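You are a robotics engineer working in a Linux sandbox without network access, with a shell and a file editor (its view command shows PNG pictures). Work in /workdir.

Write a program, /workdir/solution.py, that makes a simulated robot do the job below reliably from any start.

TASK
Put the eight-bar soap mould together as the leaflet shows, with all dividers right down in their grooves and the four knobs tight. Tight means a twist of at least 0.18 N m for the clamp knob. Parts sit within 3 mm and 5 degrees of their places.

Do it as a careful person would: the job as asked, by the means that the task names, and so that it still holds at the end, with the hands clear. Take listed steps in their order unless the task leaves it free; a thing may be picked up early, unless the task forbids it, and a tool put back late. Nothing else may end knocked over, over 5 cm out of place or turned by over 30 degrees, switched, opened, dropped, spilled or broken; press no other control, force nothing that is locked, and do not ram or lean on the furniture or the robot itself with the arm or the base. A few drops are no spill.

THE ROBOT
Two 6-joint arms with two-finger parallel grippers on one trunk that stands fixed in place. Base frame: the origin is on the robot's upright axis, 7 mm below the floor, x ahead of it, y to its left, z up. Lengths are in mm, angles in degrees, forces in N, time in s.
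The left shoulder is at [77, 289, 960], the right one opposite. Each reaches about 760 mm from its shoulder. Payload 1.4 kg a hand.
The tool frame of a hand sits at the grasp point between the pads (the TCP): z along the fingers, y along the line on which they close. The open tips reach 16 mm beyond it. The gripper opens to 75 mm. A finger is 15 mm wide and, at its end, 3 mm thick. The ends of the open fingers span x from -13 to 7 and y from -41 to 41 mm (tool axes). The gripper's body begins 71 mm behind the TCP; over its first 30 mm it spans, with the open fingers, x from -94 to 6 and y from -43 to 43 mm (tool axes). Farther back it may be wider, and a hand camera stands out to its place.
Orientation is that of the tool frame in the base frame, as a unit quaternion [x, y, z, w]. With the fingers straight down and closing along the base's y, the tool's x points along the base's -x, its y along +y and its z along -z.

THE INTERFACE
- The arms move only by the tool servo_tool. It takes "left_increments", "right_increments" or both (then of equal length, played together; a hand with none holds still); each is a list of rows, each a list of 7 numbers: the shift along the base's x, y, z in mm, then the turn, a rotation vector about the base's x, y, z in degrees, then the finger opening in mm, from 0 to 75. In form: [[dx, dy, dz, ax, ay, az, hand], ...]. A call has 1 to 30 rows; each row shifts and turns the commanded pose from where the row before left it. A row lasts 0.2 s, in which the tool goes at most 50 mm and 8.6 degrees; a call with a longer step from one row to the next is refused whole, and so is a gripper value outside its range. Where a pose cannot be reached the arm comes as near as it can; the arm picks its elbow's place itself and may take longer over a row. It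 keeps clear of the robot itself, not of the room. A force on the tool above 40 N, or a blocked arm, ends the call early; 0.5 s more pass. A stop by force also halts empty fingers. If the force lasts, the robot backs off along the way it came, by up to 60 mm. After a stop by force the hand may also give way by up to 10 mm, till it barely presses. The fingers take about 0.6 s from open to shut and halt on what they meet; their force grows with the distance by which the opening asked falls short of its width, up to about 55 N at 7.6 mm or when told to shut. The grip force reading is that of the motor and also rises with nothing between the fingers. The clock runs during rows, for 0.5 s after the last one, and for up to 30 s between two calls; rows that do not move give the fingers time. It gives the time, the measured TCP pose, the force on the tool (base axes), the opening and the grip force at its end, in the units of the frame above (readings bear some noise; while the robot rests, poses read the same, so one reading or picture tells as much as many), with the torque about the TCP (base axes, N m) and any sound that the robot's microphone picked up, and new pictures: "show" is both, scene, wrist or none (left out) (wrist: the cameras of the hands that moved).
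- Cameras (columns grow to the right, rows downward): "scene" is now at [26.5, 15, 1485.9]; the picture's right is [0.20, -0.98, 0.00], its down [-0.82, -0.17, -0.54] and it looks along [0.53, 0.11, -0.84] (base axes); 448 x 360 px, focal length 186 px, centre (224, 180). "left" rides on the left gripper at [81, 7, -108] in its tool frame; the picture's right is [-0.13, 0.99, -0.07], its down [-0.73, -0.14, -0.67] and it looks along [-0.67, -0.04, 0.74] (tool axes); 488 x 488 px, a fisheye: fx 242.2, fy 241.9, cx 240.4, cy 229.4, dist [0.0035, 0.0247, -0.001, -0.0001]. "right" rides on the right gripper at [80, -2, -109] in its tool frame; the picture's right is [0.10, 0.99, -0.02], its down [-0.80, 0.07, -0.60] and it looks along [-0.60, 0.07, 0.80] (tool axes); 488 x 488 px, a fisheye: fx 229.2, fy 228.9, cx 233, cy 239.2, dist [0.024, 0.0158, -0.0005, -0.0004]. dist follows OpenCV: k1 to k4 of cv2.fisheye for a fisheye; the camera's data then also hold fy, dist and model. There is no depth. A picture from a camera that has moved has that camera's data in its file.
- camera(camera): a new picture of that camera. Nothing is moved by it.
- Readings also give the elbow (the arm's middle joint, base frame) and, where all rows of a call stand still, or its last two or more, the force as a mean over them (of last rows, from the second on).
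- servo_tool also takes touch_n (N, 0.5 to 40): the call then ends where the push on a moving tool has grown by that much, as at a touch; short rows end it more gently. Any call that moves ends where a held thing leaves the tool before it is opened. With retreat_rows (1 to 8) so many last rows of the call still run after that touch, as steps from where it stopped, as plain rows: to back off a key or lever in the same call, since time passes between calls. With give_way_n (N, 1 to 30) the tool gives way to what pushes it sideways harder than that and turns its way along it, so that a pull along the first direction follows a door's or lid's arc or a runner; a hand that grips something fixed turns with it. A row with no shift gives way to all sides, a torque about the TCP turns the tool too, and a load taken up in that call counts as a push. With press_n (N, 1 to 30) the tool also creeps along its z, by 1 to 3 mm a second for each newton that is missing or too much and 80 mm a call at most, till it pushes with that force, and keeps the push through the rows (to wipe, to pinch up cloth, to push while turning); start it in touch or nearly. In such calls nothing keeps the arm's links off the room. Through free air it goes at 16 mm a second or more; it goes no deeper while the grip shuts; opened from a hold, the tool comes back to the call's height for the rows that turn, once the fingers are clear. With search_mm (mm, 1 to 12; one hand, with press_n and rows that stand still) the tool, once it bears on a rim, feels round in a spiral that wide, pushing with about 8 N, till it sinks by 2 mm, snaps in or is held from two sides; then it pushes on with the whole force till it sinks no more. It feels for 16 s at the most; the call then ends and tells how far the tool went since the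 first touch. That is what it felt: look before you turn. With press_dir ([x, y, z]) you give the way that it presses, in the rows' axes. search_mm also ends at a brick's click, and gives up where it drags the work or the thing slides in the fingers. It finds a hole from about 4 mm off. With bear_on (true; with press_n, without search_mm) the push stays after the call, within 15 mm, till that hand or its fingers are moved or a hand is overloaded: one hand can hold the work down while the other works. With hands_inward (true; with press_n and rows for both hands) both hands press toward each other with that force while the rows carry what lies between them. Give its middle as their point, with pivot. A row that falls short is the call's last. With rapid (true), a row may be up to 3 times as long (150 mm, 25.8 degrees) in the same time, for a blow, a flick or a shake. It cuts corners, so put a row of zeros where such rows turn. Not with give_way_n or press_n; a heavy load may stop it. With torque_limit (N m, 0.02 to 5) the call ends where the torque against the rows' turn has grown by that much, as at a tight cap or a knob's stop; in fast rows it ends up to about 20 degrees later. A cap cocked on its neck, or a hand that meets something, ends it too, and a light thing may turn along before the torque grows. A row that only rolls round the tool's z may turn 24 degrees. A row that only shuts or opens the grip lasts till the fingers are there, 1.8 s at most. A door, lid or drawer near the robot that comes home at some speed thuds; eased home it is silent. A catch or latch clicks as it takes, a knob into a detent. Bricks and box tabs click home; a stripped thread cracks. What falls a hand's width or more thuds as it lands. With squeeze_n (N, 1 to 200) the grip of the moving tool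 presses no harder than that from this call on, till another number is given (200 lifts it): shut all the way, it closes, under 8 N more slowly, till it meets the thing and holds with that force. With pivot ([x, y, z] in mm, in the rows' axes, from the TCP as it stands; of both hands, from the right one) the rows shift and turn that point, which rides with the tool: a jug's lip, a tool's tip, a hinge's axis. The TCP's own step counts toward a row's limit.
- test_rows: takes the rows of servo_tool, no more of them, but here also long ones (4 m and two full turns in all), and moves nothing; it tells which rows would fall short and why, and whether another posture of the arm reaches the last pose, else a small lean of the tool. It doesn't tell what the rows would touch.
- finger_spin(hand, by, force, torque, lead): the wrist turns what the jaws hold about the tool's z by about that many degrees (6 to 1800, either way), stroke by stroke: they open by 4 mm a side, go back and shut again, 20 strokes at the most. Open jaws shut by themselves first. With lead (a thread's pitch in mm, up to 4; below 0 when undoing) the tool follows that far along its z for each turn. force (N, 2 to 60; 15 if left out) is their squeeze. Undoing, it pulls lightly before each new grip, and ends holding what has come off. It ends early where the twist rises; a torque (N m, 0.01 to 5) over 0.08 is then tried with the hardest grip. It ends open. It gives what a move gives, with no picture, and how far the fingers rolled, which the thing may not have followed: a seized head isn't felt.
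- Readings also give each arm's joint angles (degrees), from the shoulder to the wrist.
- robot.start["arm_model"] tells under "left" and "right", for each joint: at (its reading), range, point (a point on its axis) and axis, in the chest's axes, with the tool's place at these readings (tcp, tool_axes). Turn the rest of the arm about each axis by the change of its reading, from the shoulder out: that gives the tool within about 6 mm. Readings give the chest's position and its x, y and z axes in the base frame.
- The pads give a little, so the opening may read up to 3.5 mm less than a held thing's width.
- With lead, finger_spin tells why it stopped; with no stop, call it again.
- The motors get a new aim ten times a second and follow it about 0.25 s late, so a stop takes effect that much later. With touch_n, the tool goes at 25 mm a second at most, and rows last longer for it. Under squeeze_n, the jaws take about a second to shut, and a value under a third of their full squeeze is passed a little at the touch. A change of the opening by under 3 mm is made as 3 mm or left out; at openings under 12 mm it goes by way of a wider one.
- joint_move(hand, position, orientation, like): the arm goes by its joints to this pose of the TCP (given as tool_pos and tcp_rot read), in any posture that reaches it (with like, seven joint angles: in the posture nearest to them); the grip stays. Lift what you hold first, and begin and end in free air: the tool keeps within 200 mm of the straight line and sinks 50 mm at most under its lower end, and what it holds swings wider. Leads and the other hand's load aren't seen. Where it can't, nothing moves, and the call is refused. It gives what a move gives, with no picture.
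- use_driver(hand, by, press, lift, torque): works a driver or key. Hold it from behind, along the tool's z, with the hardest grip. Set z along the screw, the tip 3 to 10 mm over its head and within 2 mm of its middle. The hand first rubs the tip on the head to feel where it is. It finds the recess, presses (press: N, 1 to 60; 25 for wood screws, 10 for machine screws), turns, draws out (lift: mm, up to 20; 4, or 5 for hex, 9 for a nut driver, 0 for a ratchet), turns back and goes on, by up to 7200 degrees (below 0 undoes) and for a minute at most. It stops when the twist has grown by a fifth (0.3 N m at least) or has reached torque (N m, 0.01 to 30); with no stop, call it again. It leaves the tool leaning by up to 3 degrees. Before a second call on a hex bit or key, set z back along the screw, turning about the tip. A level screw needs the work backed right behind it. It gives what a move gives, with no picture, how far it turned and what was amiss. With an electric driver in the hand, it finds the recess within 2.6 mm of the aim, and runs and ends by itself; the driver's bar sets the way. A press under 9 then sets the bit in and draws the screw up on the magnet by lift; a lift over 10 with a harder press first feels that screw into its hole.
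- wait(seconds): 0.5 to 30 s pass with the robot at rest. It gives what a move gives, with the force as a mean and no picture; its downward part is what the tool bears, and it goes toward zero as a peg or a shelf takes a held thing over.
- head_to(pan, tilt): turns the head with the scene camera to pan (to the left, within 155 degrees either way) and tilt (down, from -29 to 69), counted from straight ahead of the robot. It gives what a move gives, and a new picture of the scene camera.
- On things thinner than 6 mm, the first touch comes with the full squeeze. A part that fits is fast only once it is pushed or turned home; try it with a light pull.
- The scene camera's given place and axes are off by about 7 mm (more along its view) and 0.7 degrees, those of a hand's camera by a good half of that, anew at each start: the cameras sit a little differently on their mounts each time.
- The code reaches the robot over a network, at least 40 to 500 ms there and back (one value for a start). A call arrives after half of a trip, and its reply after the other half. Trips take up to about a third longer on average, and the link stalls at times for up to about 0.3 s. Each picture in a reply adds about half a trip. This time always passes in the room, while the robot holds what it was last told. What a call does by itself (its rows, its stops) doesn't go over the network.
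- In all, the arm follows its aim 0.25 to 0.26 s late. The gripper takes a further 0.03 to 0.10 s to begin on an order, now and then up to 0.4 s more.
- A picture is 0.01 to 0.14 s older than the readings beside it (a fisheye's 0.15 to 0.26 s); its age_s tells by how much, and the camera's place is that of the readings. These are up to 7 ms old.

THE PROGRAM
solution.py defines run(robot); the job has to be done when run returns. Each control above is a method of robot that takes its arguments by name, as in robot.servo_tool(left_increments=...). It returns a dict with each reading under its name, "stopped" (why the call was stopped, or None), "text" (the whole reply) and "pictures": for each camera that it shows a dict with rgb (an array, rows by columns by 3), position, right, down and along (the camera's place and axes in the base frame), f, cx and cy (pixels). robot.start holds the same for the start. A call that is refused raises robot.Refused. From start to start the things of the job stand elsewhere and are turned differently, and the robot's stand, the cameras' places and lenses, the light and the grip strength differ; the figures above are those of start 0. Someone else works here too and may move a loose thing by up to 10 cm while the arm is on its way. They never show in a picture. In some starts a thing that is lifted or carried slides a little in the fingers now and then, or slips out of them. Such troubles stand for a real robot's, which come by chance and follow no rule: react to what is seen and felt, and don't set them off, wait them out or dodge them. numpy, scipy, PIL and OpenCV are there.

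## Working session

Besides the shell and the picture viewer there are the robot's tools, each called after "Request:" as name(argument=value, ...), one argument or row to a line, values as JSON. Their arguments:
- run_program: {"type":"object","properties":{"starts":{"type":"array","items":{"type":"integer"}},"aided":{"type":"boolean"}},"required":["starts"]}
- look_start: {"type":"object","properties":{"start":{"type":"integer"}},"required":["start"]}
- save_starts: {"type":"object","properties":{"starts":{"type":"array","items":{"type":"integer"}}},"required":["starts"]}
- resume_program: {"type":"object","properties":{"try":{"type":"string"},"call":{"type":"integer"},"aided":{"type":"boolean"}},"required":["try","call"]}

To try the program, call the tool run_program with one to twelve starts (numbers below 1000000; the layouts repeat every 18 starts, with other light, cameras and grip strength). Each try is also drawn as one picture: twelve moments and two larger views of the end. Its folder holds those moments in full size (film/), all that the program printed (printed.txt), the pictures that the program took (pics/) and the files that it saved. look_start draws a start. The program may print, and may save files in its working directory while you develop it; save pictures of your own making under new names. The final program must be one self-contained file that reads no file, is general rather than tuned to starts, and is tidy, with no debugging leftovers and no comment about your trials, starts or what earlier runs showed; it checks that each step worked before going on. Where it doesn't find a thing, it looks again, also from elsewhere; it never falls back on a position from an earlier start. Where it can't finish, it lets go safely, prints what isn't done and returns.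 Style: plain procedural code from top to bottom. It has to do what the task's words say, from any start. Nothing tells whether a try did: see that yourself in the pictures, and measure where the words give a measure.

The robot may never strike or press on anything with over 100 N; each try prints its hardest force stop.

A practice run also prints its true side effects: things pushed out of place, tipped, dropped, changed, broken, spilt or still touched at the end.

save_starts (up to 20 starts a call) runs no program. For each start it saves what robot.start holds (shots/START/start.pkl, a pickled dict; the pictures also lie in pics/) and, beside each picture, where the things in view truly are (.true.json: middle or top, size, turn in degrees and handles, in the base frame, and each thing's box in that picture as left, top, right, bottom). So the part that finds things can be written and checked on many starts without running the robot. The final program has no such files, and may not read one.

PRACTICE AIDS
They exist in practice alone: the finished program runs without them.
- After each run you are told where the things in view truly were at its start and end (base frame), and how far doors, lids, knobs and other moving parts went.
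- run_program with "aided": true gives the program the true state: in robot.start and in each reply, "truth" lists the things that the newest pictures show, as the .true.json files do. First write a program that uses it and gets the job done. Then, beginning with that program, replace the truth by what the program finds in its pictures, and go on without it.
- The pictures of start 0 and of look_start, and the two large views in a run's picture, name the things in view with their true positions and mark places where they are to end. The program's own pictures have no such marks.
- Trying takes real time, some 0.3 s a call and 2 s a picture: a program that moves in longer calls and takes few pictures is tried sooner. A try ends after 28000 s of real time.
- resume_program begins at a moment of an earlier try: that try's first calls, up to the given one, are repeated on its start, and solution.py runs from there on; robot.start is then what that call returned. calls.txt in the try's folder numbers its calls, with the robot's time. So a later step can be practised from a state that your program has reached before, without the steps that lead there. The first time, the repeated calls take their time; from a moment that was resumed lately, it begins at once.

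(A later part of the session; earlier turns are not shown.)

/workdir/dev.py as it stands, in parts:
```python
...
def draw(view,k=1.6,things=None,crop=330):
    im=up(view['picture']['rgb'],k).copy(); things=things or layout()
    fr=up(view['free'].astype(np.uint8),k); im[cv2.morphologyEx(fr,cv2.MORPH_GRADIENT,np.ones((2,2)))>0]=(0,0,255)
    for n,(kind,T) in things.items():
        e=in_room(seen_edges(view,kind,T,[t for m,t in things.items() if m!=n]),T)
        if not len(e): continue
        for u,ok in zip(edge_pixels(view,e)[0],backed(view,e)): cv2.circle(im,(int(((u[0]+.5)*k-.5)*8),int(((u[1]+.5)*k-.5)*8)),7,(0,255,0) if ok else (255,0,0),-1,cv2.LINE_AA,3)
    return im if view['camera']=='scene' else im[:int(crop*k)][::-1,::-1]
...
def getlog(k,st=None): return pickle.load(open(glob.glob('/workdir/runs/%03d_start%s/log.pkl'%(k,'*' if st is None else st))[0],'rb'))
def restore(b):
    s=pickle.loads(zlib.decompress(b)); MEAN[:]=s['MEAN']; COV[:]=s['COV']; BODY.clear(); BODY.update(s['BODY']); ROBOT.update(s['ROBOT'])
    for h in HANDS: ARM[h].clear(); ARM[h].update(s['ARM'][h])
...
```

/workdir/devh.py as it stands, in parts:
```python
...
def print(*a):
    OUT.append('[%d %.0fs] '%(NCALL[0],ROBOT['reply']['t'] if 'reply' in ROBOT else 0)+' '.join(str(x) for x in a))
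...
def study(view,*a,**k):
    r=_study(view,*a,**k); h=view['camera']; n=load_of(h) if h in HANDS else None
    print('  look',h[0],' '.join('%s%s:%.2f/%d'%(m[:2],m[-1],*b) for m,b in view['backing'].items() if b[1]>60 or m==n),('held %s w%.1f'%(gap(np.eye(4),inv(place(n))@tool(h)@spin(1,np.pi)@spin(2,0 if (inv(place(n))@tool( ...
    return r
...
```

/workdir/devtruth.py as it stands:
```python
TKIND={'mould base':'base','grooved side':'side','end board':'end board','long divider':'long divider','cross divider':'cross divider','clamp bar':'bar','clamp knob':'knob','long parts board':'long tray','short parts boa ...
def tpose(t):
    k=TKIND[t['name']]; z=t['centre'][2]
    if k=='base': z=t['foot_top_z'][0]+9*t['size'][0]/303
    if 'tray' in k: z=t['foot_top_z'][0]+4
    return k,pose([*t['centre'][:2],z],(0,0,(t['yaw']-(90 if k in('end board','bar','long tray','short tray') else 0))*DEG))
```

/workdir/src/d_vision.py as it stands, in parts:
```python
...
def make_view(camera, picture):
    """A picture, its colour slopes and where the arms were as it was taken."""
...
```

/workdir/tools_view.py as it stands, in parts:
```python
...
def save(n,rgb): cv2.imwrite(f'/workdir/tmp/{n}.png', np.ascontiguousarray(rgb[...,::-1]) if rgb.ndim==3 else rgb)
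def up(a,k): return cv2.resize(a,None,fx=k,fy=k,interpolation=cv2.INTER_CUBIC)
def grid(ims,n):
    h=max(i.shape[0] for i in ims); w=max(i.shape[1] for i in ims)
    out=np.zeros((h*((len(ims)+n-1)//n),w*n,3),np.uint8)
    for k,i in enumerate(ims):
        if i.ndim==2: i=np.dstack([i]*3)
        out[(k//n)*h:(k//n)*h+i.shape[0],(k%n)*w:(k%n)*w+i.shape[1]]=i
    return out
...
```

```bash
cd /workdir && sed -n '/take bar 2/,$p' runs/012_start1/out.txt | grep look | head -7 | cut -c1-200; grep -E "stroke" runs/012_start0/out.txt | tail -3;  cat >> dev.py <<'E'
def relook(L,i,learn=True):
    n,k,r,sn=L[i]; restore(sn); c=k.get('camera','scene'); v=make_view(c,r['pictures'][c])
    return study(v) if learn else v
def raw(L,i): return L[i][2]['pictures'][L[i][1].get('camera','scene')]['rgb']
E
python - <<'E'
from dev import *
L=getlog(12,1); C=[i for i,e in enumerate(L) if e[0]=='camera' and i>135]; print(C)
ims=[draw(relook(L,i),1.2) for i in (C[1],C[4])]
L=getlog(12,0); C=[i for i,e in enumerate(L) if e[0]=='camera' and i>172]; print(C[:20])
k=[up(raw(L,i)[110:290,170:350],2.2)[::-1,::-1] for i in (C[1],C[6],C[-1])]
save('a',np.vstack([grid(ims,2)[:,:1172],grid(k,3)[:,:1172]]))
E
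```

```text
[138 318s]   look l bae:0.54/112 si1:0.80/115 lor:0.84/216 loy:0.97/87 ba2:0.99/147 
[140 321s]   look l lor:0.81/118 ba2:0.04/146 bae:0.53/73 si1:0.72/65 loy:0.92/63 
[146 332s]   look l bae:0.54/107 si1:0.70/105 lor:0.88/142 loy:0.99/82 ba2:0.34/103 held [-0.3  0.  12.9 -0.  -8.   0. ] w30.0
[148 335s]   look l bae:0.97/169 si1:0.77/238 ba1:0.92/131 si2:0.83/149 lor:0.80/199 loy:0.84/140 en1:0.83/86 en2:0.80/71 ba2:0.42/91 held [-1.3 -0.1 13.2  0.  -5.8  0.5] w30.0
[151 341s]   look l bae:0.98/134 si1:0.75/245 ba1:0.88/111 si2:0.68/130 lor:0.79/219 loy:0.97/126 en1:0.77/82 ba2:0.41/93 held [-1.3 -0.2 13.1  0.  -6.   0.5] w30.0
[156 356s]   look l bae:0.97/137 si1:0.71/249 ba1:0.90/111 si2:0.66/131 lor:0.80/218 loy:0.94/126 en1:0.76/82 ba2:0.44/103 held [-0.8 -0.2 13.   0.  -7.   0.5] w30.0
[161 371s]   look l bae:0.98/132 si1:0.77/250 ba1:0.91/108 si2:0.79/124 lor:0.80/218 loy:0.98/126 en1:0.78/81 ba2:0.45/94 held [ 0.7 -0.2 13.   0.  -7.   0.5] w30.0
[306 1095s]    stroke 90 -59 got -60.0 [ 1.3 -0.4 -2.6] 29.3 29.3 [0.0, 0.06, 0.08] [-2.4, -2.2, 0.1]
[313 1115s]    stroke 90 -59 got -59.9 [ 2.  -1.1 -0.7] 29.2 29.2 [-0.07, 0.03, 0.06] [-1.4, -1.9, 0.2]
[320 1136s]    stroke 90 -59 got -60.7 [ 1.8 -1.  -0.6] 29.3 29.3 [0.04, -0.11, 0.03] [-2.7, -2.7, 0.1]
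[138, 140, 146, 148, 151, 156, 161, 166, 171]
[175, 177, 183, 185, 188, 191, 193, 195, 197, 199, 201, 203, 207, 209, 218, 220, 223, 226, 228, 231]
```

View /workdir/tmp/a.png

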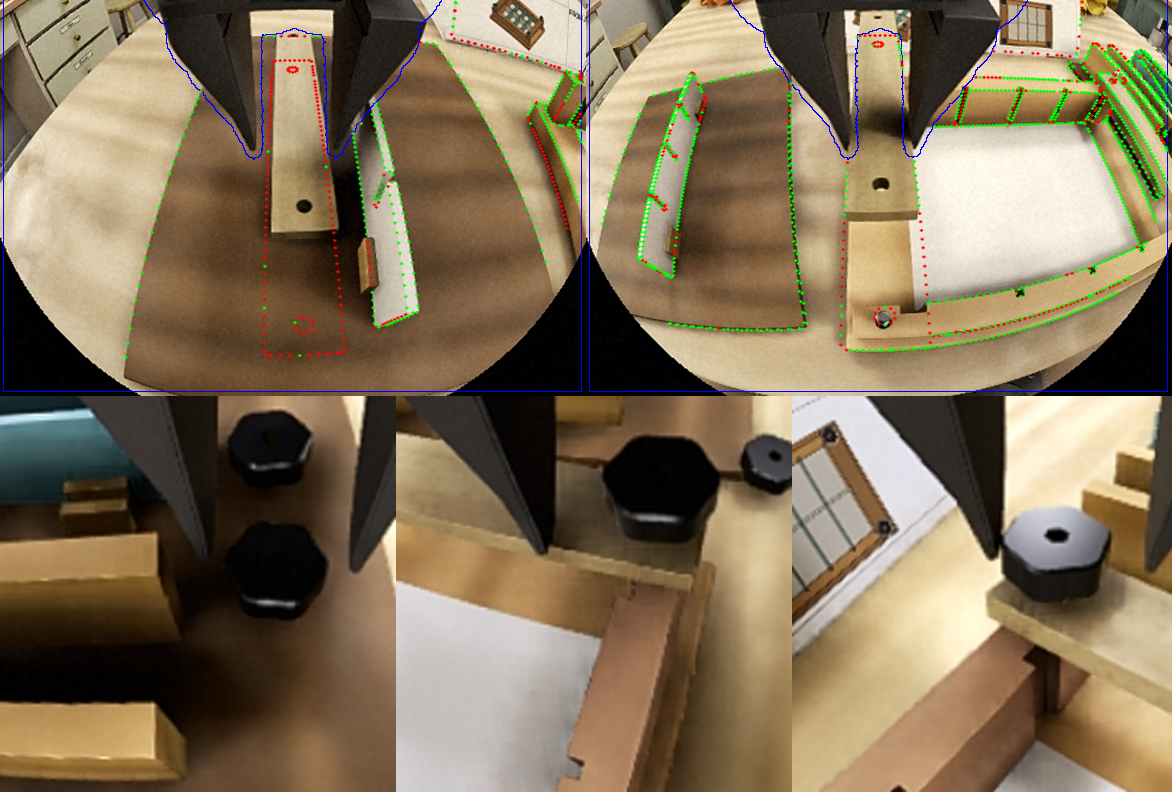

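```bash
cd /workdir && grep -E "cr3:|take |let_go" runs/010_start2/out.txt | sed -E 's/look ([lrs]) .*(cr3:[^ ]*).*/look \1 \2/' | tail -32 | cut -c1-60 | paste -sd' ' ; python - <<'E'
from dev import *
L=getlog(10,2); C=[i for i,e in enumerate(L) if e[0]=='camera' and i>282]; print(C)
save('a',grid([raw(L,i)[:300][::-1,::-1] for i in (C[1],C[2],C[-2])],3))
E
```

```text
[131 275s]   look r cr3:0.57/143 [134 279s]   look r cr3:0.46/99 [148 305s] let_go right end board 1 base [152 312s]   look r cr3:0.51/63 [152 312s] end board 2 take right 5.0 [152 312s] take end board 2 right [154 318s]   look r cr3:0.78/156 [156 321s]   look r cr3:0.76/160 [168 338s]   look r cr3:0.81/162 [174 354s] let_go right end board 2 [178 360s] end board 2 take left 0.0 [178 360s] take end board 2 left [208 414s] let_go left end board 2 base [212 421s] long divider take left 0.0 [212 421s] take long divider left [240 466s] let_go left long divider base [244 473s] cross divider 1 take right 0.1 [244 473s] take cross divider 1 right [247 481s]   look r cr3:0.88/133 [249 484s]   look r cr3:0.86/161 [261 502s]   look r cr3:0.09/158 [278 534s] let_go right cross divider 1 base [282 541s] cross divider 2 take right 0.1 [282 541s] take cross divider 2 right [285 547s]   look r cr3:0.22/147 [287 550s]   look r cr3:0.13/133 [299 567s]   look r cr3:0.07/150 [317 606s] let_go right cross divider 2 base [321 612s] cross divider 3 take right 0.1 [321 612s] take cross divider 3 right [324 619s]   look r cr3:0.17/143 [326 621s]   look r cr3:0.16/147
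[285, 287, 299, 302, 304, 317, 321, 324, 326]
```

View /workdir/tmp/a.png

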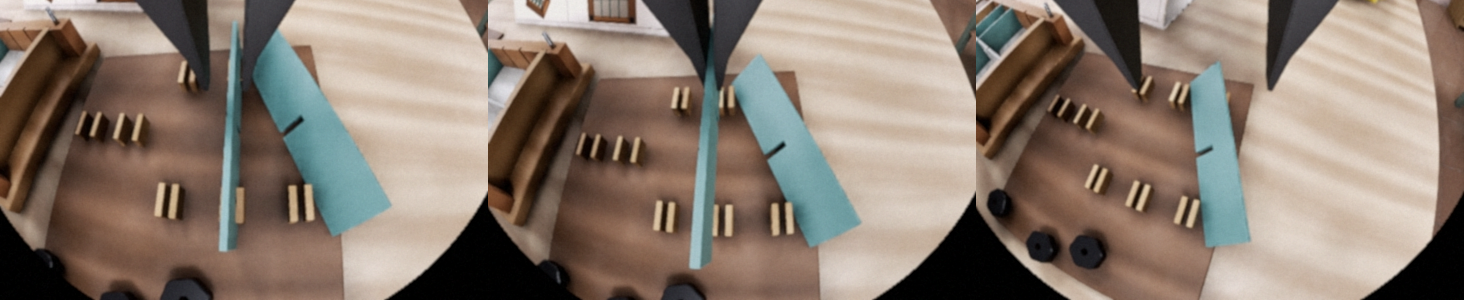

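```bash
cd /workdir && ls && wc -l src/*.py *.py && cat src/a_geom.py src/b_shapes.py
```

```text
build.py
cal0.py
cal1.py
cal2.py
cal3.py
dev.py
devh.py
devtruth.py
explib.py
feas.py
kin.py
pics
plan.py
runs
shots
solution.py
src
start0
t_plan.py
t_track.py
tmp
tools_view.py
x1.py
x2.py
x3.py
   165 src/a_geom.py
   111 src/b_shapes.py
   175 src/c_belief.py
   306 src/d_vision.py
   260 src/e_motion.py
    24 src/f_find.py
   177 src/g_plan.py
   143 src/h_skills.py
     5 build.py
   140 cal0.py
    50 cal1.py
    31 cal2.py
    19 cal3.py
    49 dev.py
    51 devh.py
     6 devtruth.py
    45 explib.py
    38 feas.py
    32 kin.py
    20 plan.py
  1495 solution.py
    18 t_plan.py
    32 t_track.py
    32 tools_view.py
    25 x1.py
    20 x2.py
    36 x3.py
  3505 total
"""Assemble the eight-bar soap mould with two arms.

Lengths are in mm, angles in radians unless a name says degrees, poses are 4x4 matrices.
"""
import itertools

import cv2
import numpy as np
from scipy import ndimage
from scipy.spatial.transform import Rotation

HANDS = ("left", "right")
OTHER = {"left": "right", "right": "left"}
SIGN = {"left": 1.0, "right": -1.0}
DEG = np.pi / 180
UP = np.array([0.0, 0.0, 1.0])
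RNG = np.random.default_rng(1)

ROBOT = {}  # the robot and its latest readings
ARM = {hand: {} for hand in HANDS}  # each arm's build, command and load
BODY = {}  # the things on the bench, by name


class Trouble(Exception):
    """A step did not work out."""


# ---------------------------------------------------------------- poses

def pose(p=(0, 0, 0), turn=(0, 0, 0)):
    """Pose from a position and a rotation vector."""
    T = np.eye(4)
    T[:3, :3] = cv2.Rodrigues(np.array(turn, float))[0]
    T[:3, 3] = p
    return T


def shift(x=0.0, y=0.0, z=0.0):
    return pose((x, y, z))


def spin(axis, angle):
    """Turn about axis 0, 1 or 2, for one angle or an array of them."""
    angle = np.asarray(angle, float)
    T = np.zeros(angle.shape + (4, 4))
    i, j = (axis + 1) % 3, (axis + 2) % 3
    T[..., axis, axis] = T[..., 3, 3] = 1
    T[..., i, i] = T[..., j, j] = np.cos(angle)
    T[..., j, i] = np.sin(angle)
    T[..., i, j] = -T[..., j, i]
    return T


def inv(T):
    return np.linalg.inv(T)


def apply(T, points):
    """Points (n, 3) carried by one pose or by a stack of poses."""
    return np.asarray(points, float) @ np.swapaxes(T[..., :3, :3], -1, -2) + T[..., None, :3, 3]


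def nudge(T, step):
    """T shifted by step[:3] and turned about its own origin by step[3:], in the outer axes."""
    out = pose(T[:3, 3] + step[:3], step[3:])
    out[:3, :3] = out[:3, :3] @ T[:3, :3]
    return out


def gap(A, B):
    """The step that nudges A into B."""
    return np.r_[B[:3, 3] - A[:3, 3], Rotation.from_matrix(B[:3, :3] @ A[:3, :3].T).as_rotvec()]


def adjoint(T):
    """Carries a small step given in T's own axes to the outer axes and origin."""
    out = np.zeros((6, 6))
    out[:3, :3] = out[3:, 3:] = T[:3, :3]
    out[:3, 3:] = np.cross(T[:3, 3], T[:3, :3].T).T
    return out


def norm(v):
    return np.sqrt(np.sum(np.square(v), axis=-1))


def unit(v):
    return v / (norm(v)[..., None] + 1e-12)


def heading(T):
    return np.arctan2(T[1, 0], T[0, 0])


def hand_pose(p, yaw=0.0, lean=0.0):
    """Fingers down at p, the camera looking along yaw, the fingertips leaning ahead by lean."""
    return pose(p) @ spin(2, yaw) @ spin(1, np.pi - lean)


# ---------------------------------------------------------------- arm kinematics
# Joint angles count from the posture with the upper arm upright, the forearm ahead and the fingers down.

JOINTS = [0, 1, 3, 4, 5, 6]  # the readings that stand for real joints
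ZERO = np.array([0, 0, 90, 90, 90, 0])  # what they read in that posture, in degrees


def read_arm_build(hand, start):
    """Take link lengths and joint ranges from the robot's own description."""
    model = start["arm_model"][hand]
    points = np.array(model["point"])[JOINTS] + start["chest position"]
    points = np.vstack([points, np.add(model["tcp"], start["chest position"])])
    turns = unit(np.array(model["axis"])[JOINTS]) * ((ZERO - np.array(model["at"])[JOINTS]) * DEG)[:, None]
    for i in reversed(range(6)):
        points[i + 1:] = apply(pose(points[i], turns[i]), points[i + 1:] - points[i])
    root = np.r_[points[0, :2], points[1, 2]]
    wrist = np.r_[points[5, :2], points[4, 2]]
    chain = np.array([root, points[1], points[2], points[3], wrist, points[6]])
    links = np.diff(chain, axis=0) * [1, 0, 1]
    limits = (np.array(model["range"])[JOINTS] - ZERO[:, None]) * DEG
    stretched = -np.diff(np.arctan2(links[1:3, 0], links[1:3, 2]))[0]
    limits[2, 0] = max(limits[2, 0], stretched + 16 * DEG)
    ARM[hand].update(root=root, links=links, limits=limits)


def arm_frames(hand, q):
    """Frames at the shoulder, the elbow, both wrist joints and the tool."""
    q, links = np.asarray(q), ARM[hand]["links"]
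    shoulder = pose(ARM[hand]["root"]) @ spin(2, q[..., 0]) @ pose(links[0]) @ spin(1, q[..., 1])
    elbow = shoulder @ pose(links[1]) @ spin(1, q[..., 2])
    knuckle = elbow @ pose(links[2]) @ spin(1, q[..., 3])
    wrist = knuckle @ pose(links[3]) @ spin(0, q[..., 4])
    return shoulder, elbow, knuckle, wrist, wrist @ spin(2, q[..., 5]) @ pose(links[4], (0, np.pi, 0))


def forward(hand, q):
    return arm_frames(hand, q)[-1]


def inverse(hand, T):
    """Joint angles for tool poses, and the room left to the nearest limit (below 0: out of reach)."""
    arm = ARM[hand]
    links = arm["links"]
    x, z = T[..., :3, 0], T[..., :3, 2]
    wrist = T[..., :3, 3] + x * links[4, 0] + z * links[4, 2] - arm["root"]
    ahead = unit(wrist * [1, 1, 0])
    side = np.cross(UP, ahead)
    axis5 = unit(np.cross(z, side))
    pitch = np.arctan2(-axis5[..., 2], np.sum(axis5 * ahead, -1))
    out = norm(wrist[..., :2]) - links[0, 0] - links[3, 2] * np.sin(pitch)
    high = wrist[..., 2] - links[3, 2] * np.cos(pitch)
    upper, fore = norm(links[1]), norm(links[2])
    cosine = (out ** 2 + high ** 2 - upper ** 2 - fore ** 2) / (2 * upper * fore)
    bend = np.arccos(np.clip(cosine, -1, 1))
    q2 = np.arctan2(out, high) - np.arctan2(fore * np.sin(bend), upper + fore * np.cos(bend))
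    rest2, rest3 = np.arctan2(links[1:3, 0], links[1:3, 2])
    q2, q3 = q2 - rest2, bend - rest3 + rest2
    q = np.stack([np.arctan2(ahead[..., 1], ahead[..., 0]), q2, q3, pitch - q2 - q3,
                  np.arcsin(np.clip(np.sum(z * side, -1), -1, 1)),
                  np.arctan2(np.sum(np.cross(axis5, x) * z, -1), -np.sum(axis5 * x, -1))], -1)
    return q, joint_room(hand, q) - np.maximum(cosine - 1, 0)


def joint_room(hand, q):
    limits = ARM[hand]["limits"]
    return np.minimum(q - limits[:, 0], limits[:, 1] - q).min(-1)
# ---------------------------------------------------------------- the kit's shapes
# At nominal size; the kit's true scale is measured. Each thing's origin is its middle, with x along its
# length, y toward its grooved face and z up. An edge sample is a point, a direction and, for the outline
# of a round stud, a sideways offset.

STUDS = np.array([(x, y, 79.0) for x in (-128.6, 128.6) for y in (-90.0, 90.0)])  # their tips, on the base
LINER = np.array([107.4, 81.0, 10.2])  # a corner of the white liner, on the base
LEAFLET_LEAN = 20 * DEG
COUNT = {"base": 1, "side": 2, "end board": 2, "long divider": 1, "cross divider": 3, "bar": 2, "knob": 4,
         "long tray": 1, "short tray": 1, "leaflet": 1}
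NAMES = {kind: [f"{kind} {i + 1}" if n > 1 else kind for i in range(n)] for kind, n in COUNT.items()}


def line(a, b, spacing=4.0, offset=0.0):
    a, b = np.array(a, float), np.array(b, float)
    n = max(1, int(norm(b - a) / spacing))
    return np.c_[a + np.outer((np.arange(n) + 0.5) / n, b - a), np.tile([*unit(b - a), offset], (n, 1))]


def ring(x, y, z, radius, n=10):
    a = np.arange(n) * 2 * np.pi / n
    return np.c_[x + radius * np.cos(a), y + radius * np.sin(a), z + 0 * a, -np.sin(a), np.cos(a), 0 * a, 0 * a]


def board(size, cuts=(), depth=0.0, axis=1, sign=1, spacing=4.0):
    """A board with cuts (place, width) of one depth in the face that looks along sign * axis."""
    half = np.array(size, float) / 2
    length, face, other = half[0], sign * half[axis], half[3 - axis]
    floor = face - sign * depth

    def point(x, across, along):
        return (x, across, along) if axis == 1 else (x, along, across)

    outline = [(length, face), (length, -face), (-length, -face), (-length, face)]
    stops = [-length]
    for x, width in cuts:
        a, b = x - width / 2, x + width / 2
        outline += [(a, face), (a, floor), (b, floor), (b, face)]
        stops += [a, b]
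    edges = []
    for a, b in zip(outline, outline[1:] + outline[:1]):
        edges += [line(point(*a, h), point(*b, h), spacing) for h in (-other, other)]
        edges.append(line(point(*a, -other), point(*a, other), spacing))
    boxes = [(point(-length, -face, -other), point(length, floor, other))]
    if cuts:
        boxes += [(point(a, -face, -other), point(b, face, other))
                  for a, b in np.reshape(stops + [length], (-1, 2))]
    return dict(half=half, edges=np.vstack(edges), boxes=np.sort(boxes, 1), solids=np.array([[-half, half]]))


def make_shapes():
    narrow = [(-54.7, 5.3), (0, 5.3), (54.7, 5.3)]
    shapes = {"base": board((302.2, 216.2, 18)),
              "side": board((287, 18, 45), [(-113.4, 13.4), *narrow, (113.4, 13.4)], 5),
              "end board": board((170.4, 12, 45), [(0, 5.2)], 4),
              "long divider": board((221, 4, 44), narrow, 22.6, axis=2),
              "cross divider": board((170.2, 4, 44), [(0, 5.4)], 22.6, axis=2, sign=-1),
              "bar": board((208, 32, 10)),
              "knob": board((30, 30, 18)),
              "long tray": board((303, 232, 8), spacing=8),
              "short tray": board((252, 232, 8), spacing=8),
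              "leaflet": board((420, 2, 280), spacing=10)}
    more = {"side": [ring(x, 0, z, 3.7) for x in (-128.6, 128.6) for z in (-22.5, 22.5)],
            "bar": [ring(x, 0, z, 3.7) for x in (-90, 90) for z in (-5, 5)],
            "base": [line((x, y, 12), (x, y, z - 3), offset=r) for x, y, z in STUDS for r in (-2.9, 2.9)]}
    corners = LINER * [(1, 1, 1), (-1, 1, 1), (-1, -1, 1), (1, -1, 1)]
    more["base"] += [line(corners[i - 1], corners[i]) for i in range(4)]
    for kind, edges in more.items():
        shapes[kind]["edges"] = np.vstack([shapes[kind]["edges"], *edges])
    shapes["base"]["half"] = np.array([151.5, 108.5, 10])
    studs = np.stack([STUDS - (3, 3, 70), STUDS + (3, 3, 0)], 1)
    shapes["base"]["solids"] = np.vstack([[[-shapes["base"]["half"], shapes["base"]["half"]]], studs])
    shapes["knob"]["edges"] = np.vstack([ring(0, 0, 9, 14.6, 28), ring(0, 0, -2, 14.6, 28), ring(0, 0, 9, 3, 8)])
    shapes["knob"]["boxes"] = np.array([[(-x, -y, -2), (x, y, 9)] for x, y in ((13.3, 5.5), (10.2, 10.2), (5.5, 13.3))])
    shapes["knob"]["solids"] = np.array([[(-x, -y, -9), (x, y, 9)] for x, y in ((15, 6), (11.5, 11.5), (6, 15))])
    return shapes


def make_hand_balls():
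    """Balls that fill a shut hand: middle, radius, and the way each one goes as the fingers open."""
    level = [-60, -50, -40, -30, -20, -10, 0, 16]
    back = [-94, -90, -65, -50, -38, -28, -19, -4]
    thick = [23.5, 23.3, 20, 16, 11.5, 7, 5.3, 2.6]
    balls = []
    for z in (14.6, 11.5, 8, 4, 0, -4, -9, -14, -20, -28, -38, -50):
        r = np.interp(z, level, thick) / 2
        rear = np.interp(z, level, back)
        for x in np.linspace(6 - r, rear + r, int((6 - rear) / max(3, 1.4 * r))):
            balls += [(x, side * r, z, r, side) for side in (-1, 1)]
    balls += [(x, y, -75, 16, 0) for x in (-87, -61, -35, -9) for y in (-30, -10, 10, 30)]
    balls += [(-44, 0, z, 32, 0) for z in (-110, -135, -160, -190)]
    balls += [(x, 0, z, 15, 0) for x, z in ((0, -168), (22, -157), (44, -146), (66, -135))]
    return np.array(balls + [(88, 0, -115, 24, 0)])


SHAPE = make_shapes()
HAND_BALLS = make_hand_balls()


def hand_balls(opening):
    """Middles, in the tool's axes, and radii of the balls that fill a hand."""
    return HAND_BALLS[:, :3] + np.outer(HAND_BALLS[:, 4], (0, opening / 2, 0)), HAND_BALLS[:, 3]


def limb_balls(frames):
    """Middles and radii of the balls that fill an arm above its hand."""
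    shoulder, elbow, knuckle = (frame[..., None, :3, 3] for frame in frames[:3])
    along = np.linspace(0, 1, 6)[:, None]
    middles = [shoulder + along * (elbow - shoulder), elbow + along * (knuckle - elbow),
               apply(frames[3], [(62, 0, 0)])]
    return np.concatenate(middles, -2), np.full(13, 40.0)
```

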